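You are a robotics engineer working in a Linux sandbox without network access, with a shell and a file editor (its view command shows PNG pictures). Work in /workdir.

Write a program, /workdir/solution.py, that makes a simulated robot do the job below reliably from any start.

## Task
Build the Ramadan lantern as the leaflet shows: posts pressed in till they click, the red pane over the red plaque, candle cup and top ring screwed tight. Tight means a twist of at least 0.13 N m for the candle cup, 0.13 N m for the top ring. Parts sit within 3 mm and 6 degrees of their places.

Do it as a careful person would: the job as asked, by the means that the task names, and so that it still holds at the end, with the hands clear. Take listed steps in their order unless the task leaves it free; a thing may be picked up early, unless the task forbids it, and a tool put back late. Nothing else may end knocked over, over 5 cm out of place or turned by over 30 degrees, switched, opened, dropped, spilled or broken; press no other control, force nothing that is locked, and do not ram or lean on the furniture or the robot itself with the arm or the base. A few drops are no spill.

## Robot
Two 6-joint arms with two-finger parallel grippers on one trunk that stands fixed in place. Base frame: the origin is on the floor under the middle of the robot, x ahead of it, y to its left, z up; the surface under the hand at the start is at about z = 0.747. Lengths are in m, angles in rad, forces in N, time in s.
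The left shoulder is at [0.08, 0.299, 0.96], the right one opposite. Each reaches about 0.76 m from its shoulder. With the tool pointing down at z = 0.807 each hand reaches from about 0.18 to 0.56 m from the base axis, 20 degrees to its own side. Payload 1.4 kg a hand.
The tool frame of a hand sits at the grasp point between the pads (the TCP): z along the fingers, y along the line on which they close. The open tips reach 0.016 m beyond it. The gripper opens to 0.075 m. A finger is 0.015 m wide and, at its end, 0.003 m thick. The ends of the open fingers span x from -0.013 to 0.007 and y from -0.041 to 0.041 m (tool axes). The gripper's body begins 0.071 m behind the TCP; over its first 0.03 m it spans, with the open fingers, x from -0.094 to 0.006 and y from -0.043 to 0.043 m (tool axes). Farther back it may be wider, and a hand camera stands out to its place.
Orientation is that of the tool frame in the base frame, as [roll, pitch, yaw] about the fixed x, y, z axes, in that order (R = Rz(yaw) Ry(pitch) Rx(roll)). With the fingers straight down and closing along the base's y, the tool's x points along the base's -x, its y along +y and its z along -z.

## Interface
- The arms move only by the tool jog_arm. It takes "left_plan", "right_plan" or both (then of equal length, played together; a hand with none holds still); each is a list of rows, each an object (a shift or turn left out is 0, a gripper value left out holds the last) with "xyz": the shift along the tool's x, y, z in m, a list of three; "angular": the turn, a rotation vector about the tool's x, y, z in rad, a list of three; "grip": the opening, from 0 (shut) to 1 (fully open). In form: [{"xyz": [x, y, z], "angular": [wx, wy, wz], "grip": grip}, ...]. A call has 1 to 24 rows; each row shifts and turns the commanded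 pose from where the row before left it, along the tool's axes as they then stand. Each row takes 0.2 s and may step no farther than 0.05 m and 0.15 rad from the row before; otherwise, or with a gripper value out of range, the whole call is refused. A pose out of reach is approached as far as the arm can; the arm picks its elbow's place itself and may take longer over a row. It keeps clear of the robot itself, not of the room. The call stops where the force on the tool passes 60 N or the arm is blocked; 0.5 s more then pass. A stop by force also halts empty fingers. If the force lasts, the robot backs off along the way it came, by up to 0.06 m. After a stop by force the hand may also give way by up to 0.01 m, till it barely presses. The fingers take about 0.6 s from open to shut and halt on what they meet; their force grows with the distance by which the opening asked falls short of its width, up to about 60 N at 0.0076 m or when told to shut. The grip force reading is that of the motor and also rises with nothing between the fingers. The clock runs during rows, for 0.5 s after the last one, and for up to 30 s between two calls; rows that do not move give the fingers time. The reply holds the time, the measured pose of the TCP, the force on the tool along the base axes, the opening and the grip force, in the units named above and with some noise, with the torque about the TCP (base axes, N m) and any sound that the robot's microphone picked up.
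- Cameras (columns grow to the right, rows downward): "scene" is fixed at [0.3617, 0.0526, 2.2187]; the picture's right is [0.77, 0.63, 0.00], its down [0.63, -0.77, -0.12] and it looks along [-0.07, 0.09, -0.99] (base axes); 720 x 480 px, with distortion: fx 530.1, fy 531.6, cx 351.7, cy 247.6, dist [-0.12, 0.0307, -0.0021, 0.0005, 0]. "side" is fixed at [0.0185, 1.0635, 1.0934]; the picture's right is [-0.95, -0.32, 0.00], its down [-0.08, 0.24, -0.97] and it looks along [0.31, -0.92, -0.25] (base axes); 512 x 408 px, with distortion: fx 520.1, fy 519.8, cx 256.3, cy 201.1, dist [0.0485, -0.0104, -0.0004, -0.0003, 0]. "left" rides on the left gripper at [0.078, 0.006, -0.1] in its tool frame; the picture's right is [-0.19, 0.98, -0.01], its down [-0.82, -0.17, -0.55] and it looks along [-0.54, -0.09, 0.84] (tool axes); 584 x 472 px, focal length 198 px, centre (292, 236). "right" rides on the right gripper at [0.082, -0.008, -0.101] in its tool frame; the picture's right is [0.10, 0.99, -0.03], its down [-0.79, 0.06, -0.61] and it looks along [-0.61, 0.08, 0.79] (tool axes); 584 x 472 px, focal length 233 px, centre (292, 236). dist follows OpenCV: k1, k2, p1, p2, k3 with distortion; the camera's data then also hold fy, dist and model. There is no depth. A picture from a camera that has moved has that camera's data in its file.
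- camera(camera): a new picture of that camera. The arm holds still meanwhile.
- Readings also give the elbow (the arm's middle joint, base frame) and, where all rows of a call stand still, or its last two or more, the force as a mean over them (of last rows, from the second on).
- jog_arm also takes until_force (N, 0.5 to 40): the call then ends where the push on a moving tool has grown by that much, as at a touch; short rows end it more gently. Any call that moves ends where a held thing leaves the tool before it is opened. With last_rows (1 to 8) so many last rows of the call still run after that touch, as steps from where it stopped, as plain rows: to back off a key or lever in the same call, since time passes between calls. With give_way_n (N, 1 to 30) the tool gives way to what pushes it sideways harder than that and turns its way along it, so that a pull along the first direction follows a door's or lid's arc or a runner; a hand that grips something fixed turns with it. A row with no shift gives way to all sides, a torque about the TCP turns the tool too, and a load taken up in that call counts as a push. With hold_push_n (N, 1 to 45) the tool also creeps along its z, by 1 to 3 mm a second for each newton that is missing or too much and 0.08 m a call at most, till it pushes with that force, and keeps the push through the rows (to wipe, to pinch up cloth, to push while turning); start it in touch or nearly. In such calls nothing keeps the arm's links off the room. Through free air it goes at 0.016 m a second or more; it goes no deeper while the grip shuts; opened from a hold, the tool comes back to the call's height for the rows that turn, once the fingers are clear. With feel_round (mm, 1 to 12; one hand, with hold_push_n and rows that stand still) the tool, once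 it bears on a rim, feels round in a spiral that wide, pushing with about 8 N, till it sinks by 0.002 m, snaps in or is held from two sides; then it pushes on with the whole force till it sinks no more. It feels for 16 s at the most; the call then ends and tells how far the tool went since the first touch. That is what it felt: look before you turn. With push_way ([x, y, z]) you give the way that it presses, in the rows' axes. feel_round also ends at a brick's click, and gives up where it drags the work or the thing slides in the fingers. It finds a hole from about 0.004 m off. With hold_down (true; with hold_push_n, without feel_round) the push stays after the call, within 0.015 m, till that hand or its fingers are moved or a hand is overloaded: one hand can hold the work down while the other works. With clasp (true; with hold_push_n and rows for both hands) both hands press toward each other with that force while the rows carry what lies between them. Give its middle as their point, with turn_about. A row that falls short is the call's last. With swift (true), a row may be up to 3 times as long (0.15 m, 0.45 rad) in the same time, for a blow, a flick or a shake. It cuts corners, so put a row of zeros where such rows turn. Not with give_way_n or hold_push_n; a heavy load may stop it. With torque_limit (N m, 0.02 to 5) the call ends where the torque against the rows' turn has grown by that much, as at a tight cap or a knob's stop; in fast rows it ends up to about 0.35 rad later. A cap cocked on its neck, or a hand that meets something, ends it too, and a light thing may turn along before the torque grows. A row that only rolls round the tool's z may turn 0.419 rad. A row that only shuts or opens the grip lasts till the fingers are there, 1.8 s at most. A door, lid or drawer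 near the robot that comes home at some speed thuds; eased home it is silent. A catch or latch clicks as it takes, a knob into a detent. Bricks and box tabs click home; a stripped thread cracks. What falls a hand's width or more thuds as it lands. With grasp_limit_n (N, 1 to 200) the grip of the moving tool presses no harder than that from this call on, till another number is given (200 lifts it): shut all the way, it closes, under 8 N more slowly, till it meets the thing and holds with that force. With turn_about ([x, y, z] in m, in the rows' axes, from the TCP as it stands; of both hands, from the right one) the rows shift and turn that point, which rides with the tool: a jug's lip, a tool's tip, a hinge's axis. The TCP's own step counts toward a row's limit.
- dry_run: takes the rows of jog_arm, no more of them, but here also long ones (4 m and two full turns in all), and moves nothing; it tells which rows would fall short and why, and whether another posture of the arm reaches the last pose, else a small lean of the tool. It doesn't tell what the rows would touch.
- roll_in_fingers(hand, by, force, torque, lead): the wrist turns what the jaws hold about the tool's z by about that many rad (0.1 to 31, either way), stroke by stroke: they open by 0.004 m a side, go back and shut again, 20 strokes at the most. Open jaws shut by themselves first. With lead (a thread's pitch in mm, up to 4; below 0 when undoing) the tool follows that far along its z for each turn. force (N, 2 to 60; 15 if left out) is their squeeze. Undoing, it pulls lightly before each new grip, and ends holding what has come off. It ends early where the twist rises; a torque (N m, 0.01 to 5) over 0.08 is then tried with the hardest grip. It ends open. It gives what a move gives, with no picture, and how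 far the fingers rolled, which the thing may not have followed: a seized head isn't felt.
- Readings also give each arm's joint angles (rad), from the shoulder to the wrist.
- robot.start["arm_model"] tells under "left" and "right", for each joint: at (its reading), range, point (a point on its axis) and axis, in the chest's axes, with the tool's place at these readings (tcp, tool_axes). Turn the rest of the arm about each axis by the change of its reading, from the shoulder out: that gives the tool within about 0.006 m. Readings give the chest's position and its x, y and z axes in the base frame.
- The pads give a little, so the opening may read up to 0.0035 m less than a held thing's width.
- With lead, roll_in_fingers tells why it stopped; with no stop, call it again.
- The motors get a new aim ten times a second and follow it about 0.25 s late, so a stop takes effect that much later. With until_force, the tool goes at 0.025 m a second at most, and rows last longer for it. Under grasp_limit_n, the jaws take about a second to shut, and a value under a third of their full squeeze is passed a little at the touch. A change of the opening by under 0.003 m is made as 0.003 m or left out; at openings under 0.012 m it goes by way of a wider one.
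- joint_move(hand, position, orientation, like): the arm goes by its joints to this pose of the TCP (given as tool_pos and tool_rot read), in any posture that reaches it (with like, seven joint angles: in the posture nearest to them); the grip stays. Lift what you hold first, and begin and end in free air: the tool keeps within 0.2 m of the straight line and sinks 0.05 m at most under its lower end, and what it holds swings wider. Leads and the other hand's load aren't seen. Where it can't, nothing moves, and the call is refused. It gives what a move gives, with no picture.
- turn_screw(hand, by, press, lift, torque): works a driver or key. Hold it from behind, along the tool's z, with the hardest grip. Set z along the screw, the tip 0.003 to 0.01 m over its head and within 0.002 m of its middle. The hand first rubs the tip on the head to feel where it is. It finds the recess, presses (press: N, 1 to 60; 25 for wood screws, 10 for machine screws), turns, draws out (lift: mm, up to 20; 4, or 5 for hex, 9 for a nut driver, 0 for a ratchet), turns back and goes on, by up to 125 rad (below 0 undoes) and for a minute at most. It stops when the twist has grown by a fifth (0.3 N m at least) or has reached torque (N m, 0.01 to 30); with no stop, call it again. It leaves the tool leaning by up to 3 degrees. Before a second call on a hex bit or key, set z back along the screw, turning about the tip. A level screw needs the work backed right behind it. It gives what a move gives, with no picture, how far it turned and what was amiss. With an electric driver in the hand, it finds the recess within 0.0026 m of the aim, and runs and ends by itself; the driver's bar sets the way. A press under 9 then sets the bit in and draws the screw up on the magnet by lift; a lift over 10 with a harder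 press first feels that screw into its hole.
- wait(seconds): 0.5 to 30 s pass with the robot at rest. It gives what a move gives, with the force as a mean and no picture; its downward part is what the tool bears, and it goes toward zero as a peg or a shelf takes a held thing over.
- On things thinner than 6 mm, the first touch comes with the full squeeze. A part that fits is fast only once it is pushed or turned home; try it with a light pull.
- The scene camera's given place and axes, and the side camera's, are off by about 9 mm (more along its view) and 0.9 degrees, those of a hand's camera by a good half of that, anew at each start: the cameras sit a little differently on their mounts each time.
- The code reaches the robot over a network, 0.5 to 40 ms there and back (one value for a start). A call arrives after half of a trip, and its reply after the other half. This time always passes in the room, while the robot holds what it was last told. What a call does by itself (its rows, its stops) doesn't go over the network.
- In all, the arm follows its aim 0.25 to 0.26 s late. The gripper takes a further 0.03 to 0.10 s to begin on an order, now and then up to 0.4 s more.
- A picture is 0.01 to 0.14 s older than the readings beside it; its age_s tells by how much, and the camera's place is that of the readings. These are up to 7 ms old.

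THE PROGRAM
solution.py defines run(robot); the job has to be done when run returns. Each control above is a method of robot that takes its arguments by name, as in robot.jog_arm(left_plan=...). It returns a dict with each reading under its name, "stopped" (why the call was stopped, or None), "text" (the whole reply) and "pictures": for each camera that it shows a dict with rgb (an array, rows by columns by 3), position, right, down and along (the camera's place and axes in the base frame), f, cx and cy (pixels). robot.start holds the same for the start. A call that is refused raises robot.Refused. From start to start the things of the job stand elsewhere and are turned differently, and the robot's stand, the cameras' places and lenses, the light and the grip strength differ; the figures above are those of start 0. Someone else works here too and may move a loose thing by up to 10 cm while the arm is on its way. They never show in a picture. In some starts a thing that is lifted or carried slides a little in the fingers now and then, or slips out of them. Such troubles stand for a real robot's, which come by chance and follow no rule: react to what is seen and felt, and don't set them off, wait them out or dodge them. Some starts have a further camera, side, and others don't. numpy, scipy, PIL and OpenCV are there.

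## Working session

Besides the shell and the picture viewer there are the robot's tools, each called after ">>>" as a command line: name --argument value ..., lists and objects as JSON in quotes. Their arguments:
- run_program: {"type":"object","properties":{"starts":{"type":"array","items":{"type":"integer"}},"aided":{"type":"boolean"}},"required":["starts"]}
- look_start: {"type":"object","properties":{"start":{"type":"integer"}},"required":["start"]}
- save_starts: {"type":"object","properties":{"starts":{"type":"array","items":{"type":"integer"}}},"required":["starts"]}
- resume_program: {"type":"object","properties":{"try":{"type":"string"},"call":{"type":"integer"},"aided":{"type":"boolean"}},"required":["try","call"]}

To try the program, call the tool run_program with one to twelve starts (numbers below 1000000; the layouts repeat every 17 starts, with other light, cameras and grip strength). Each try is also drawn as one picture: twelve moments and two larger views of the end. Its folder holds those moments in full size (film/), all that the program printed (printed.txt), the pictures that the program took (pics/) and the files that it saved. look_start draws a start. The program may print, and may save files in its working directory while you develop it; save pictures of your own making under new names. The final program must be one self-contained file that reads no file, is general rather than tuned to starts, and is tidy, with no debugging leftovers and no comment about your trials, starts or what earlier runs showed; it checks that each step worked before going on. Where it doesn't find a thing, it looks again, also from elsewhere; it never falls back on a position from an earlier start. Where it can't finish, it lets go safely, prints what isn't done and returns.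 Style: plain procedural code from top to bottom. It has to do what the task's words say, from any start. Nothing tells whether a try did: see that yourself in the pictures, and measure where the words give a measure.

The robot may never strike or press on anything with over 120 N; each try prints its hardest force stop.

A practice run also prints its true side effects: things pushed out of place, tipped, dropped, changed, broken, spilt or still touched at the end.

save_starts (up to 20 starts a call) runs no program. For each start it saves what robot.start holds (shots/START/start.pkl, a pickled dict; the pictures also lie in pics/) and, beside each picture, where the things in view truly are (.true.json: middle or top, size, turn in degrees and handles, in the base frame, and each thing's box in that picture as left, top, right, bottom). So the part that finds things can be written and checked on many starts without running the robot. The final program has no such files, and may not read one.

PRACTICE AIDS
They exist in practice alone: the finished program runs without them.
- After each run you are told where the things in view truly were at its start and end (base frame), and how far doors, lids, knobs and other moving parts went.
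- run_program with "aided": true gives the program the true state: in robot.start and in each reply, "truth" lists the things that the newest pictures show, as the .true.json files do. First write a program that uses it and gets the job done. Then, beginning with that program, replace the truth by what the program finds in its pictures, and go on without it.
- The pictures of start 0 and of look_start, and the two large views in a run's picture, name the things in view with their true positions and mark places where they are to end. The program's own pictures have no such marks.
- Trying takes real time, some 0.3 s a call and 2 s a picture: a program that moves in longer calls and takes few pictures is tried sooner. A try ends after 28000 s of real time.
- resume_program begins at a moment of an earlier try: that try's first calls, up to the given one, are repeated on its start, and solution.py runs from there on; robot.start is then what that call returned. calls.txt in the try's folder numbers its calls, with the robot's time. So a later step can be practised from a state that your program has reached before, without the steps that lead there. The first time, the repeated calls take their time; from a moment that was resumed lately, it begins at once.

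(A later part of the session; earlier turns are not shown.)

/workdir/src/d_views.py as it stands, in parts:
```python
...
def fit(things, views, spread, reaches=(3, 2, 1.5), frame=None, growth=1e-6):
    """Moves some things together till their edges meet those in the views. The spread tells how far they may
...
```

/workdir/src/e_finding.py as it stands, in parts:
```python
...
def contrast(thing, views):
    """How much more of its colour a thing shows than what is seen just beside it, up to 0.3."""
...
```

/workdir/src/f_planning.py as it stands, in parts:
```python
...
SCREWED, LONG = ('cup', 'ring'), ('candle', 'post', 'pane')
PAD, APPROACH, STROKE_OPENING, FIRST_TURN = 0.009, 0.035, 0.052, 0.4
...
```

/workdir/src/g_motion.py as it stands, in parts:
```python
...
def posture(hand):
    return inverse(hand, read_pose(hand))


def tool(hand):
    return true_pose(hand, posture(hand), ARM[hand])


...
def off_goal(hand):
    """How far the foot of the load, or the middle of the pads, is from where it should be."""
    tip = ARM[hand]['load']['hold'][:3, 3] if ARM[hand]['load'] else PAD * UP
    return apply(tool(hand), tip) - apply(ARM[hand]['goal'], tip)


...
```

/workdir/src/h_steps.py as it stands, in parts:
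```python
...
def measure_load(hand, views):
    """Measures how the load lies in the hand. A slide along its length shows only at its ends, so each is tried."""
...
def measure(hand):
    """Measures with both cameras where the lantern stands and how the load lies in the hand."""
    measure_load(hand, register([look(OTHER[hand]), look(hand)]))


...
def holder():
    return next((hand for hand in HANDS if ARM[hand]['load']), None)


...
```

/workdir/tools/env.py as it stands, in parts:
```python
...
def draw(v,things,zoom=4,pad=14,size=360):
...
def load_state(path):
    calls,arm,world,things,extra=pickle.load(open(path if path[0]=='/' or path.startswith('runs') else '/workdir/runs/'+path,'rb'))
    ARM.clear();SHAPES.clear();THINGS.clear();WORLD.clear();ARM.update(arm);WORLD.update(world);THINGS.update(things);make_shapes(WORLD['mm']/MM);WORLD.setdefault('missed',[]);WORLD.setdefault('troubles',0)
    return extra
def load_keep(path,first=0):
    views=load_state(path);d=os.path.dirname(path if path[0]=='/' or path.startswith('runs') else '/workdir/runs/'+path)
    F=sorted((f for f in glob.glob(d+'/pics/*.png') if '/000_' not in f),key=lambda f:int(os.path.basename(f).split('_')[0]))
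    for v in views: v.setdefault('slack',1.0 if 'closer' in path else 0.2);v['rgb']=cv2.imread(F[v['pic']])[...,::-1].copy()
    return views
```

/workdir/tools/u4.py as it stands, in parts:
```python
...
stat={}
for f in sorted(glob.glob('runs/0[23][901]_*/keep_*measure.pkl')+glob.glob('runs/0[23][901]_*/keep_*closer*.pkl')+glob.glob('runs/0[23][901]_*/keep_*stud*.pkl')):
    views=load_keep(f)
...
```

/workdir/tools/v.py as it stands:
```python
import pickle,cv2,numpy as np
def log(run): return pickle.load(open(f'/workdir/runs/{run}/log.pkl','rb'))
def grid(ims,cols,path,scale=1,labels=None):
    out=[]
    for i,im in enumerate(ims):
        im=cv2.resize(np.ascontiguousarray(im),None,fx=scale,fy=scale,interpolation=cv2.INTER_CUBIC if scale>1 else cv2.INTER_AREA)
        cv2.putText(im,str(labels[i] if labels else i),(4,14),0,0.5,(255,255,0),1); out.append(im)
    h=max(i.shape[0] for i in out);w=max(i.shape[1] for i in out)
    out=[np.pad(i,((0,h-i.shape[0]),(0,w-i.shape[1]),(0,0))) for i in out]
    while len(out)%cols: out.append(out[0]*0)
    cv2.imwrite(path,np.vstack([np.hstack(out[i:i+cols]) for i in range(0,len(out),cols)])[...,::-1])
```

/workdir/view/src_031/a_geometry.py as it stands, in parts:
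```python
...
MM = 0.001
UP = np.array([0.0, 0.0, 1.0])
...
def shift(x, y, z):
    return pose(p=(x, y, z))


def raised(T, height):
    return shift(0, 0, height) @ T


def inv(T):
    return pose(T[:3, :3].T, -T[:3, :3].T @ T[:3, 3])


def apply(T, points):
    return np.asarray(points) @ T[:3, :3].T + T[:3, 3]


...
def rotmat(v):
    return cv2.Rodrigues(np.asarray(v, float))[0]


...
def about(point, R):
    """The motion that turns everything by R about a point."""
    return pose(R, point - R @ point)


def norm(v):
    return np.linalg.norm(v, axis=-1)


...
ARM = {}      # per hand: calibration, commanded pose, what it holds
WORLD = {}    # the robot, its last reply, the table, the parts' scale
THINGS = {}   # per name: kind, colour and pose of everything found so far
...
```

```bash
cd /workdir; cat > tools/u5.py <<'E'
exec(open('/workdir/tools/env.py').read())
def keep(*a): pass
LAST=[]
def note(*a,level=1): LAST[:]=a
part=int(sys.argv[1]);rng=np.random.default_rng(part);rows={};ims=[];tt=[]
F=sorted(glob.glob('runs/03*/keep_*measure.pkl'))
for f in F[part::4]:
    if 'start37' in f and 470<int(f.split('keep_')[1][:4])<560: continue
    views=load_keep(f)
    if len(views)!=2: continue
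    hand=holder();t=ARM[hand]['load'];T=t['T'];G=tool(hand)
    s0=fit([t],views,(.01,)*6,(1.5,))[0],contrast(t,views)
    slide=rng.uniform(5,18)*MM*(1 if t['kind'] in LONG else 0.5);turn=rng.normal(0,0.12)
    if len(sys.argv)>2: slide=turn=0
    t['T']=about(apply(G,PAD*UP),rotmat(G[:3,1]*turn))@raised(T,slide)
    t0=time.time();msg=''
    try: measure_load(hand,views)
    except RuntimeError as e: msg=str(e)
    tt.append(time.time()-t0)
    err=(inv(G)@t['T']-inv(G)@T)[:3,3]*1000
    rows.setdefault(t['kind'],[]).append(norm(err)>2.5)
    if norm(err)>2.5:
        print(len(ims)//2,f[5:-12],t['kind'],f"({slide*1000:.0f},{turn:.2f})",LAST[1],((t['T']-T)[:3,3]*1000).round(),np.array(s0),np.array([fit([t],views,(.01,)*6,(1.5,))[0],contrast(t,views)]))
        ims+=[draw(v,[t],size=260,pad=20) for v in views]
print({k:f'{sum(r)}/{len(r)}' for k,r in rows.items()},'time',np.mean(tt))
if part==0 and ims: grid(ims[:28],7,'view/a.png')
E
python3 tools/u5.py 0 > /tmp/o0 & python3 tools/u5.py 1 > /tmp/o1; wait; cat /tmp/o0 /tmp/o1
```

```text
0 030_start21/keep_0340 candle (6,0.01) 10 [-0.  0.  8.] [0.53 0.05] [0.74 0.02]
1 030_start21/keep_0396 post (16,0.04) 0 [-0. -0. -3.] [0.83 0.3 ] [0.81 0.3 ]
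2 030_start21/keep_0482 post (13,0.11) 0 [-5. -7.  0.] [0.84 0.3 ] [0.67 0.3 ]
3 030_start21/keep_0536 post (12,-0.15) 2 [ 9. 11.  5.] [0.8 0.3] [0.62 0.3 ]
4 030_start25/keep_0699 pane (12,0.04) 0 [-2.  1.  8.] [0.65 0.3 ] [0.73 0.3 ]
5 030_start25/keep_0727 pane (11,-0.02) 0 [0. 0. 9.] [0.7 0.3] [0.86 0.3 ]
6 031_start35/keep_0449 post (8,0.24) 8 [-3. 11. -1.] [0.86 0.3 ] [0.53 0.3 ]
7 031_start37/keep_0344 candle (6,-0.06) 102 [  1.   0. -10.] [0.65 0.03] [0.61 0.14]
8 031_start37/keep_0574 post (8,0.16) 0 [ -9. -14.  14.] [0.82 0.3 ] [0.66 0.3 ]
9 031_start41/keep_0488 post (6,0.16) 5 [-9. -3. 16.] [0.8 0.3] [0.57 0.3 ]
{'cup': '0/4', 'candle': '2/5', 'post': '6/16', 'pane': '2/16', 'roof': '0/5', 'ring': '0/4'} time 1.2684396839141845
0 030_start21/keep_0344 candle (7,-0.16) 7 [-0.  0. 12.] [0.61 0.11] [0.79 0.05]
1 030_start21/keep_0431 post (9,0.05) 0 [-4.  2.  7.] [0.81 0.3 ] [0.64 0.3 ]
2 030_start21/keep_0488 post (16,0.07) 0 [-4. -6. 11.] [0.86 0.3 ] [0.71 0.3 ]
3 030_start25/keep_0483 post (7,-0.13) 5 [10. -4. 12.] [0.78 0.3 ] [0.56 0.3 ]
4 030_start25/keep_0642 pane (17,0.08) 9 [ 5. -1.  0.] [0.56 0.3 ] [0.76 0.3 ]
5 030_start25/keep_0705 pane (12,-0.20) 8 [-0.  0. 13.] [0.64 0.3 ] [0.82 0.3 ]
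6 030_start25/keep_0730 pane (6,0.01) 0 [ 0.  0. 13.] [0.65 0.3 ] [0.79 0.3 ]
7 031_start35/keep_0452 post (16,0.11) 4 [-3. 11.  9.] [0.87 0.3 ] [0.55 0.3 ]
8 031_start35/keep_0511 post (15,-0.10) 3 [-0. -1. -3.] [0.71 0.24] [0.71 0.23]
9 031_start37/keep_0427 post (13,0.09) 1 [-4.  3.  3.] [0.88 0.3 ] [0.66 0.3 ]
10 031_start37/keep_0721 pane (10,0.09) 3 [-1. -2.  5.] [0.66 0.3 ] [0.65 0.3 ]
11 031_start37/keep_0749 pane (5,0.11) 0 [-5. -7.  2.] [0.86 0.3 ] [0.64 0.3 ]
12 031_start37/keep_0841 pane (17,-0.18) 5 [ 8. -5. 14.] [0.77 0.3 ] [0.55 0.3 ]
13 031_start41/keep_0356 post (7,-0.00) 0 [ -0.  -0. -11.] [0.76 0.21] [0.75 0.25]
14 031_start41/keep_0631 pane (10,-0.27) 7 [14.  6. 20.] [0.75 0.3 ] [0.56 0.3 ]
{'cup': '0/5', 'candle': '1/4', 'post': '7/16', 'pane': '7/17', 'roof': '0/4', 'ring': '0/5'} time 1.0099804120905258
```

View /workdir/view/a.png

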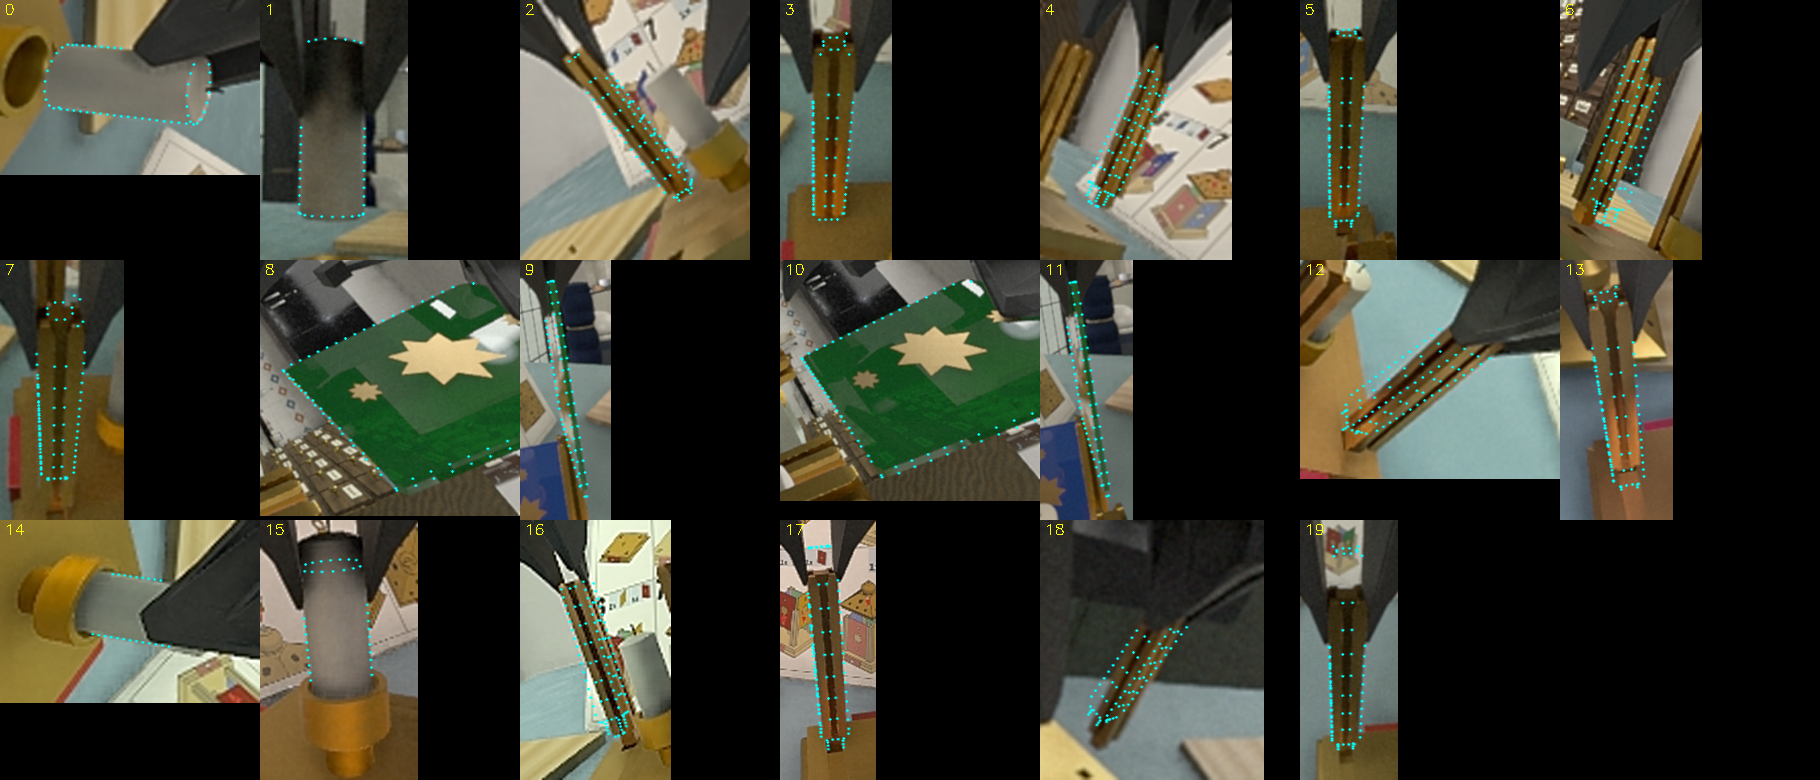

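```bash
cd /workdir; cat > tools/u6.py <<'E'
exec(open('/workdir/tools/env.py').read())
for d in sorted(glob.glob('runs/03*')):
  out=[]
  for f in sorted(glob.glob(d+'/keep_*closer*.pkl')):
    views=load_keep(f);n=f.split('closer')[1][:-4].replace('post','post ');t=THINGS[n]
    if t['kind'] not in LONG: continue
    T=t['T'];S=[]
    for a in np.arange(-15,15.1,3):
        t['T']=T@shift(0,0,a*MM);S.append((fit([t],views,(5,5,3,.3,.3,12),(3,2,1.5))[0],(t['T']-T)[2,3]*1000))
    s,z=max(S);out.append(f"{n[0]+n[-1]} h{(T[2,3]-WORLD['table'])*1000:.0f}{z:+.0f}({s-S[5][0]:.2f})")
  print(d[5:],' '.join(out))
E
python3 tools/u6.py
```

```text
030_start21 ce h11+0(0.00) p1 h10-0(0.00) p3 h10-13(0.01) p2 h11-0(0.00) p4 h10-0(0.00) yw h11+0(0.00) gn h11+0(0.00) be h10-0(0.00) rd h10-1(0.00)
030_start25 ce h12+0(0.00) p1 h11-0(0.01) p4 h12+0(0.00) p3 h12+0(0.00) p2 h11+1(0.00) be h11+0(0.00) yw h11-0(0.00) gn h10-0(0.00) rd h11-0(0.00) rd h11-0(0.01)
031_start35 ce h13-0(0.00) p3 h11+0(0.00) p4 h10-1(0.00) p2 h10-0(0.00) p1 h10-0(0.00) gn h11-0(0.01) yw h11+0(0.00) be h11-0(0.02) rd h11-1(0.01)
031_start37 ce h12+0(0.00) p2 h11-0(0.00) p1 h10-0(0.00) p4 h11-1(0.00) p3 h10-0(0.00) gn h11-0(0.00) be h10+0(0.00) yw h10-0(0.00) rd h11-0(0.00)
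031_start40 
031_start41 p1 h10-1(0.01) ce h14+0(0.00) p3 h11-0(0.00) p4 h12-3(0.17) p1 h10+0(0.00) p2 h11+0(0.00) be h13+0(0.00) yw h13-0(0.00) gn h13-0(0.00) rd h13-0(0.01)
```

```bash
cd /workdir; cat > tools/u2.py <<'E'
exec(open('/workdir/tools/env.py').read())
ims=[]
for p,n in [('030_start25/keep_0675_pregrasp','green'),('030_start25/keep_0699_measure','green'),('030_start21/keep_03[12]*_pregrasp','candle'),('030_start21/keep_0333_measure','candle'),('031_start37/keep_0459_pregrasp','post 4'),('031_start37/keep_0473_measure','post 4'),('031_start37/keep_0427_measure','post 1')]:
    views=load_keep(glob.glob('runs/'+p+'.pkl')[0]);ims+=[draw(v,[THINGS[n]],size=420,pad=30) for v in views]
grid(ims,6,'view/a.png')
E
python3 tools/u2.py; sed -n '/== yellow/,/== green/p' runs/030_start25/log.txt | grep -v -e TRUE -e lantern | cut -c1-130; sed -n '/== cup/,/== candle/p' runs/030_start21/log.txt | grep -v -e TRUE -e lantern | cut -c1-130
```

```text
#662 == yellow: sim 940s real 1346s cpu 133s pics 160
#672 closer green 1.082 [-1.   -0.37  0.12] [-0.07 -0.3   0.22]
#672 option 2.224 left 52.0
#675 pregrasp 0.684 0.34 [ 0.61 -4.26  1.19]
#691 gripped 0.003 F [ 3.1  -0.63  1.77] M [0.1, 0.16, 0.05] w 0.003
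#697 == overgreen: sim 1004s real 1417s cpu 135s pics 165
#699    held 1 0.634 [-3.16  0.87 -1.35] [ 0.29  0.98 -0.36]
#705    held 2 0.653 [ 0.27 -1.07 -4.61] [-0.17  0.12  0.57]
#705    at [ 1.11 -1.64 -0.61]
#713    tap [ 0.81  0.27 -5.21] F [-0.3 -0.3  0.4] M [-0.02, 0.06, -0.03] w 0.003
#715    held 4 0.668 [0.   0.57 4.31] [ 0.13 -0.13  0.03]
#715    seen [ 0.45  0.82 -0.81]
#718    held 2 0.661 [-0.2   0.3  -3.49] [ 0.4   0.47 -0.06]
#718    at [ 0.56  0.97 -0.73]
#725    tap [ 0.82  1.28 -4.38] F [1.6 1.4 1.4] M [0.01, 0.04, 0.0] w 0.003
#727    held 4 0.69 [-0.11 -0.23  3.32] [-0.38 -0.28  0.05]
#727    seen [ 1.34 -0.14 -0.85]
#730    held 2 0.649 [ 0.82 -0.36 -4.92] [-0.07 -0.39 -0.02]
#730    at [ 0.71  0.82 -0.87]
#738    tap [ 1.14  1.09 -3.14] F [ 1.   1.1 -0.7] M [0.02, 0.01, -0.02] w 0.003
#740    held 3 0.607 [-0.8   0.17 -1.24] [0.09 0.51 0.08]
#740    seen [ 1.09  0.55 -4.22]
#741    down [  0.38   1.4  101.23] F [-0.6  0.1  0.9] M [-0.06, 0.03, 0.0] w 0.003
#742    down [-0.31  0.18 88.14] F [0.3 1.  0.4] M [0.0, 0.01, 0.0] w 0.003
#743    down [-0.06  0.45 60.47] F [-0.3  0.8  1.3] M [-0.05, 0.06, -0.01] w 0.003
#744    down [-0.1   0.11 27.86] F [-0.9  0.4  0.7] M [-0.05, 0.01, -0.01] w 0.003
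#745    down [-0.18 -0.61  0.59] F [-1.   1.3  0.1] M [-0.01, 0.04, -0.03] w 0.003
#749 seated green 0.684 [ 0.76 -0.07  0.14] [ 0.01 -0.77 -0.72]
#749 == green: sim 1050s real 1508s cpu 146s pics 181
#299 == cup: sim 429s real 628s cpu 94s pics 68
#306 closer candle 0.858 [-0.99  0.8   1.48] [ 0.08 -0.01 -0.29]
#306 option 3.818 left 63.726
#309 pregrasp 0.624 0.149 [0.27 1.38 0.45]
#325 gripped 0.021 F [-3.26 -0.36  1.17] M [-0.01, 0.06, 0.03] w 0.019
#331 == overcandle: sim 475s real 683s cpu 99s pics 73
#333    held 8 0.547 [7.99 2.46 0.81] [ 2.26 -1.63  0.08]
#340    held 10 0.531 [ 0.04 -0.44  3.29] [ 0.16  0.   -0.08]
#340    at [0.34 0.69 8.72]
#342    tap [-0.95  0.45 -4.46] F [-0.8  0.2  1.1] M [0.01, 0.02, 0.0] w 0.019
#344    held 2 0.629 [ 0.01  0.59 -3.95] [0.06 0.02 0.07]
#344    seen [-0.43 -0.44 -8.28]
#345    down [-0.16  0.57  0.22] F [0.7 0.1 1.5] M [-0.05, 0.02, -0.03] w 0.019
#349 seated candle 0.718 [0.09 0.07 1.21] [ 0.08  0.09 -0.12]
#349 == candle: sim 487s real 705s cpu 101s pics 81Traceback (most recent call last):
  File "/workdir/tools/u2.py", line 4, in <module>
    views=load_keep(glob.glob('runs/'+p+'.pkl')[0]);ims+=[draw(v,[THINGS[n]],size=420,pad=30) for v in views]
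                    ~~~~~~~~~~~~~~~~~~~~~~~~~~~^^^
IndexError: list index out of range
```

View /workdir/view/a.png

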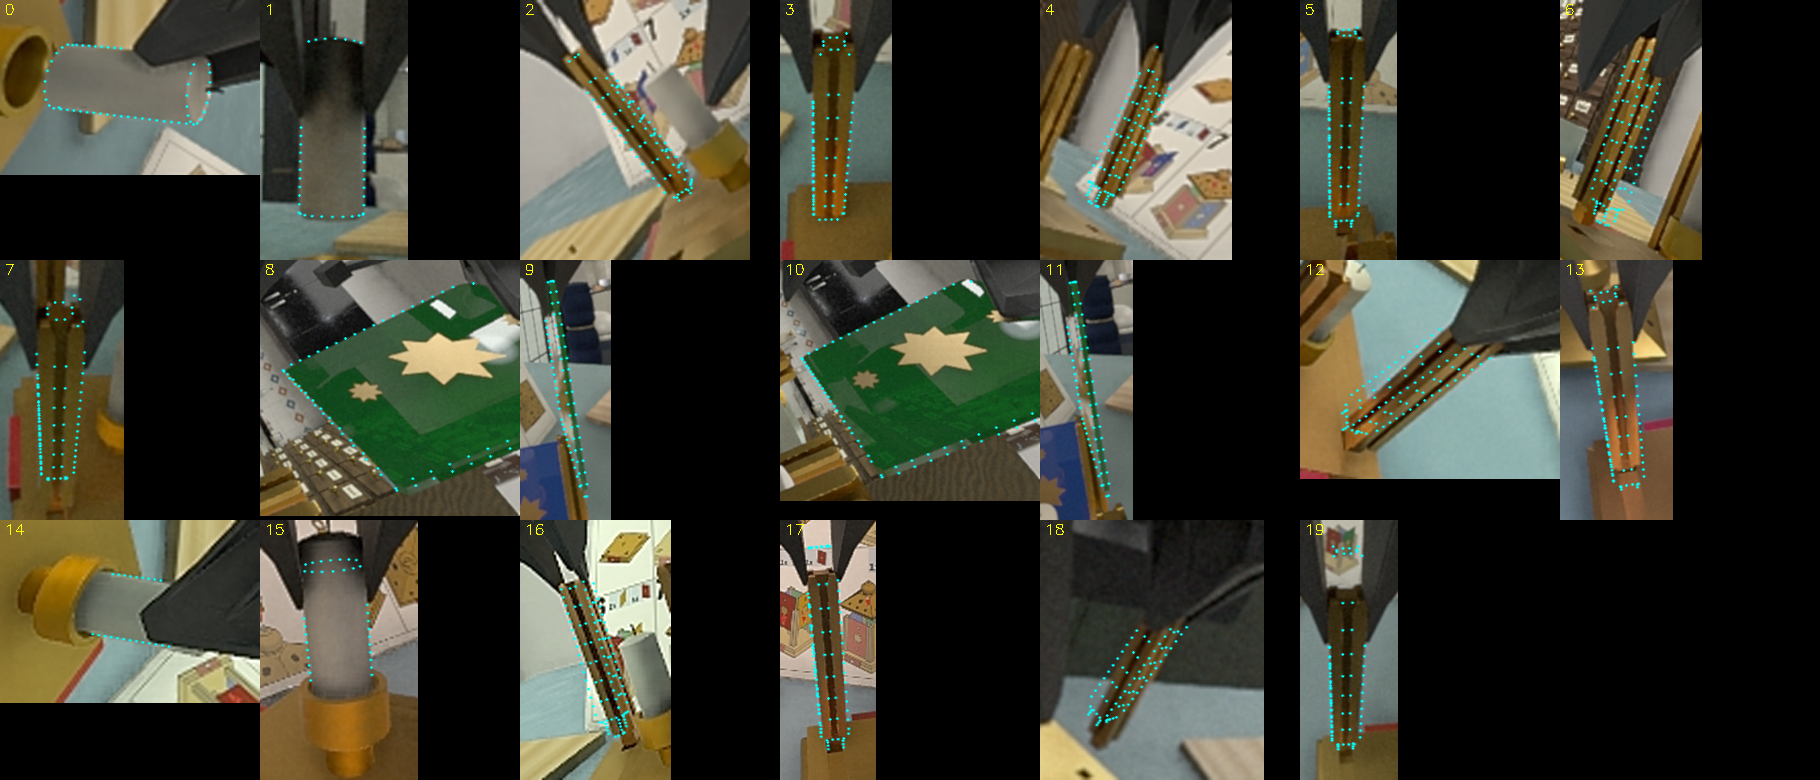

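```bash
cd /workdir; sed -i 's/keep_03\[12\]\*_pregrasp/keep_0309_pregrasp/' tools/u2.py; cat >> tools/u2.py <<'E'
np.set_printoptions(precision=3)
for d in ['030_start25','030_start21','031_start41']:
  for f in sorted(glob.glob(f'runs/{d}/keep_*pregrasp.pkl'))[1::2]:
    v=load_state(f)[0];h=v['hand'];print(f[5:26],ARM[h]['aim']-posture(h),posture(h)[2],(off_goal(h)*1000).round())
E
python3 tools/u2.py
```

```text
030_start25/keep_0319 [-0.003  0.005  0.001 -0.008 -0.    -0.004] 0.944695688478831 [-1.  2.  2.]
030_start25/keep_0413 [-0.006 -0.005  0.01   0.001  0.003 -0.006] 1.9921869376948136 [-1.  3.  1.]
030_start25/keep_0513 [-0.01  -0.002 -0.001  0.01   0.005 -0.009] 1.7016407258995292 [-3.  2. -1.]
030_start25/keep_0618 [ 0.002  0.025 -0.049  0.024  0.004  0.003] 0.9499847753648798 [-4.  1. -1.]
030_start25/keep_0761 [ 0.006  0.033 -0.056  0.026 -0.006  0.005] 0.7154099251177859 [-4. -1.  1.]
030_start25/keep_0830 [ 0.005  0.018 -0.023  0.009 -0.003  0.001] 1.3063131315230345 [-3. -1.  2.]
030_start25/keep_0909 [-0.012  0.002  0.005  0.002  0.007 -0.014] 1.4264368956647657 [-4.  3.  2.]
030_start21/keep_0309 [-0.002  0.032 -0.075  0.039  0.011 -0.007] 0.6877941883950947 [-5.  0. -3.]
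030_start21/keep_0415 [-0.002 -0.023  0.008  0.015  0.008 -0.002] 1.98035822001533 [ 1.  5. -4.]
030_start21/keep_0518 [-0.013 -0.016  0.005  0.008  0.013 -0.013] 1.9072063730609872 [-1.  4. -4.]
030_start21/keep_0650 [-0.001  0.011 -0.019  0.014  0.005  0.001] 0.9047137146575827 [-1.  0.  2.]
030_start21/keep_0696 [-0.003  0.002  0.002 -0.008  0.004  0.003] 1.336274943291851 [-0.  1.  1.]
030_start21/keep_0779 [-0.004  0.023 -0.037  0.018  0.008 -0.005] 1.0395529802508252 [-3.  2.  3.]
030_start21/keep_0831 [-0.035  0.016 -0.023 -0.012  0.031 -0.037] 2.6329764816206596 [-6.  5. -3.]
030_start21/keep_0957 [-0.002  0.036 -0.054  0.031 -0.001 -0.   ] 1.1607799753057835 [-4.  2.  3.]
031_start41/keep_0288 [-0.007  0.007 -0.013  0.01   0.001 -0.01 ] 1.2771379117514792 [-2.  3. -0.]
031_start41/keep_0376 [-0.009 -0.008  0.008 -0.001  0.008 -0.008] 1.8431419218640988 [ 1.  2. -1.]
031_start41/keep_0474 [ 0.003 -0.005  0.016 -0.006 -0.     0.001] 1.3992246816389975 [3. 0. 2.]
031_start41/keep_0568 [-0.004  0.023 -0.017 -0.002  0.006  0.006] 2.069112508068862 [-5. -0.  2.]
031_start41/keep_0669 [-0.004  0.012 -0.011 -0.008 -0.005 -0.009] 1.770170707981292 [-4.  1.  1.]
031_start41/keep_0771 [-0.011  0.011 -0.004 -0.005  0.004 -0.009] 1.1993236777470395 [-5.  1.  3.]
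031_start41/keep_0842 [-0.001 -0.011  0.026 -0.015 -0.004  0.   ] 1.3236704090881175 [4. 0. 1.]
```

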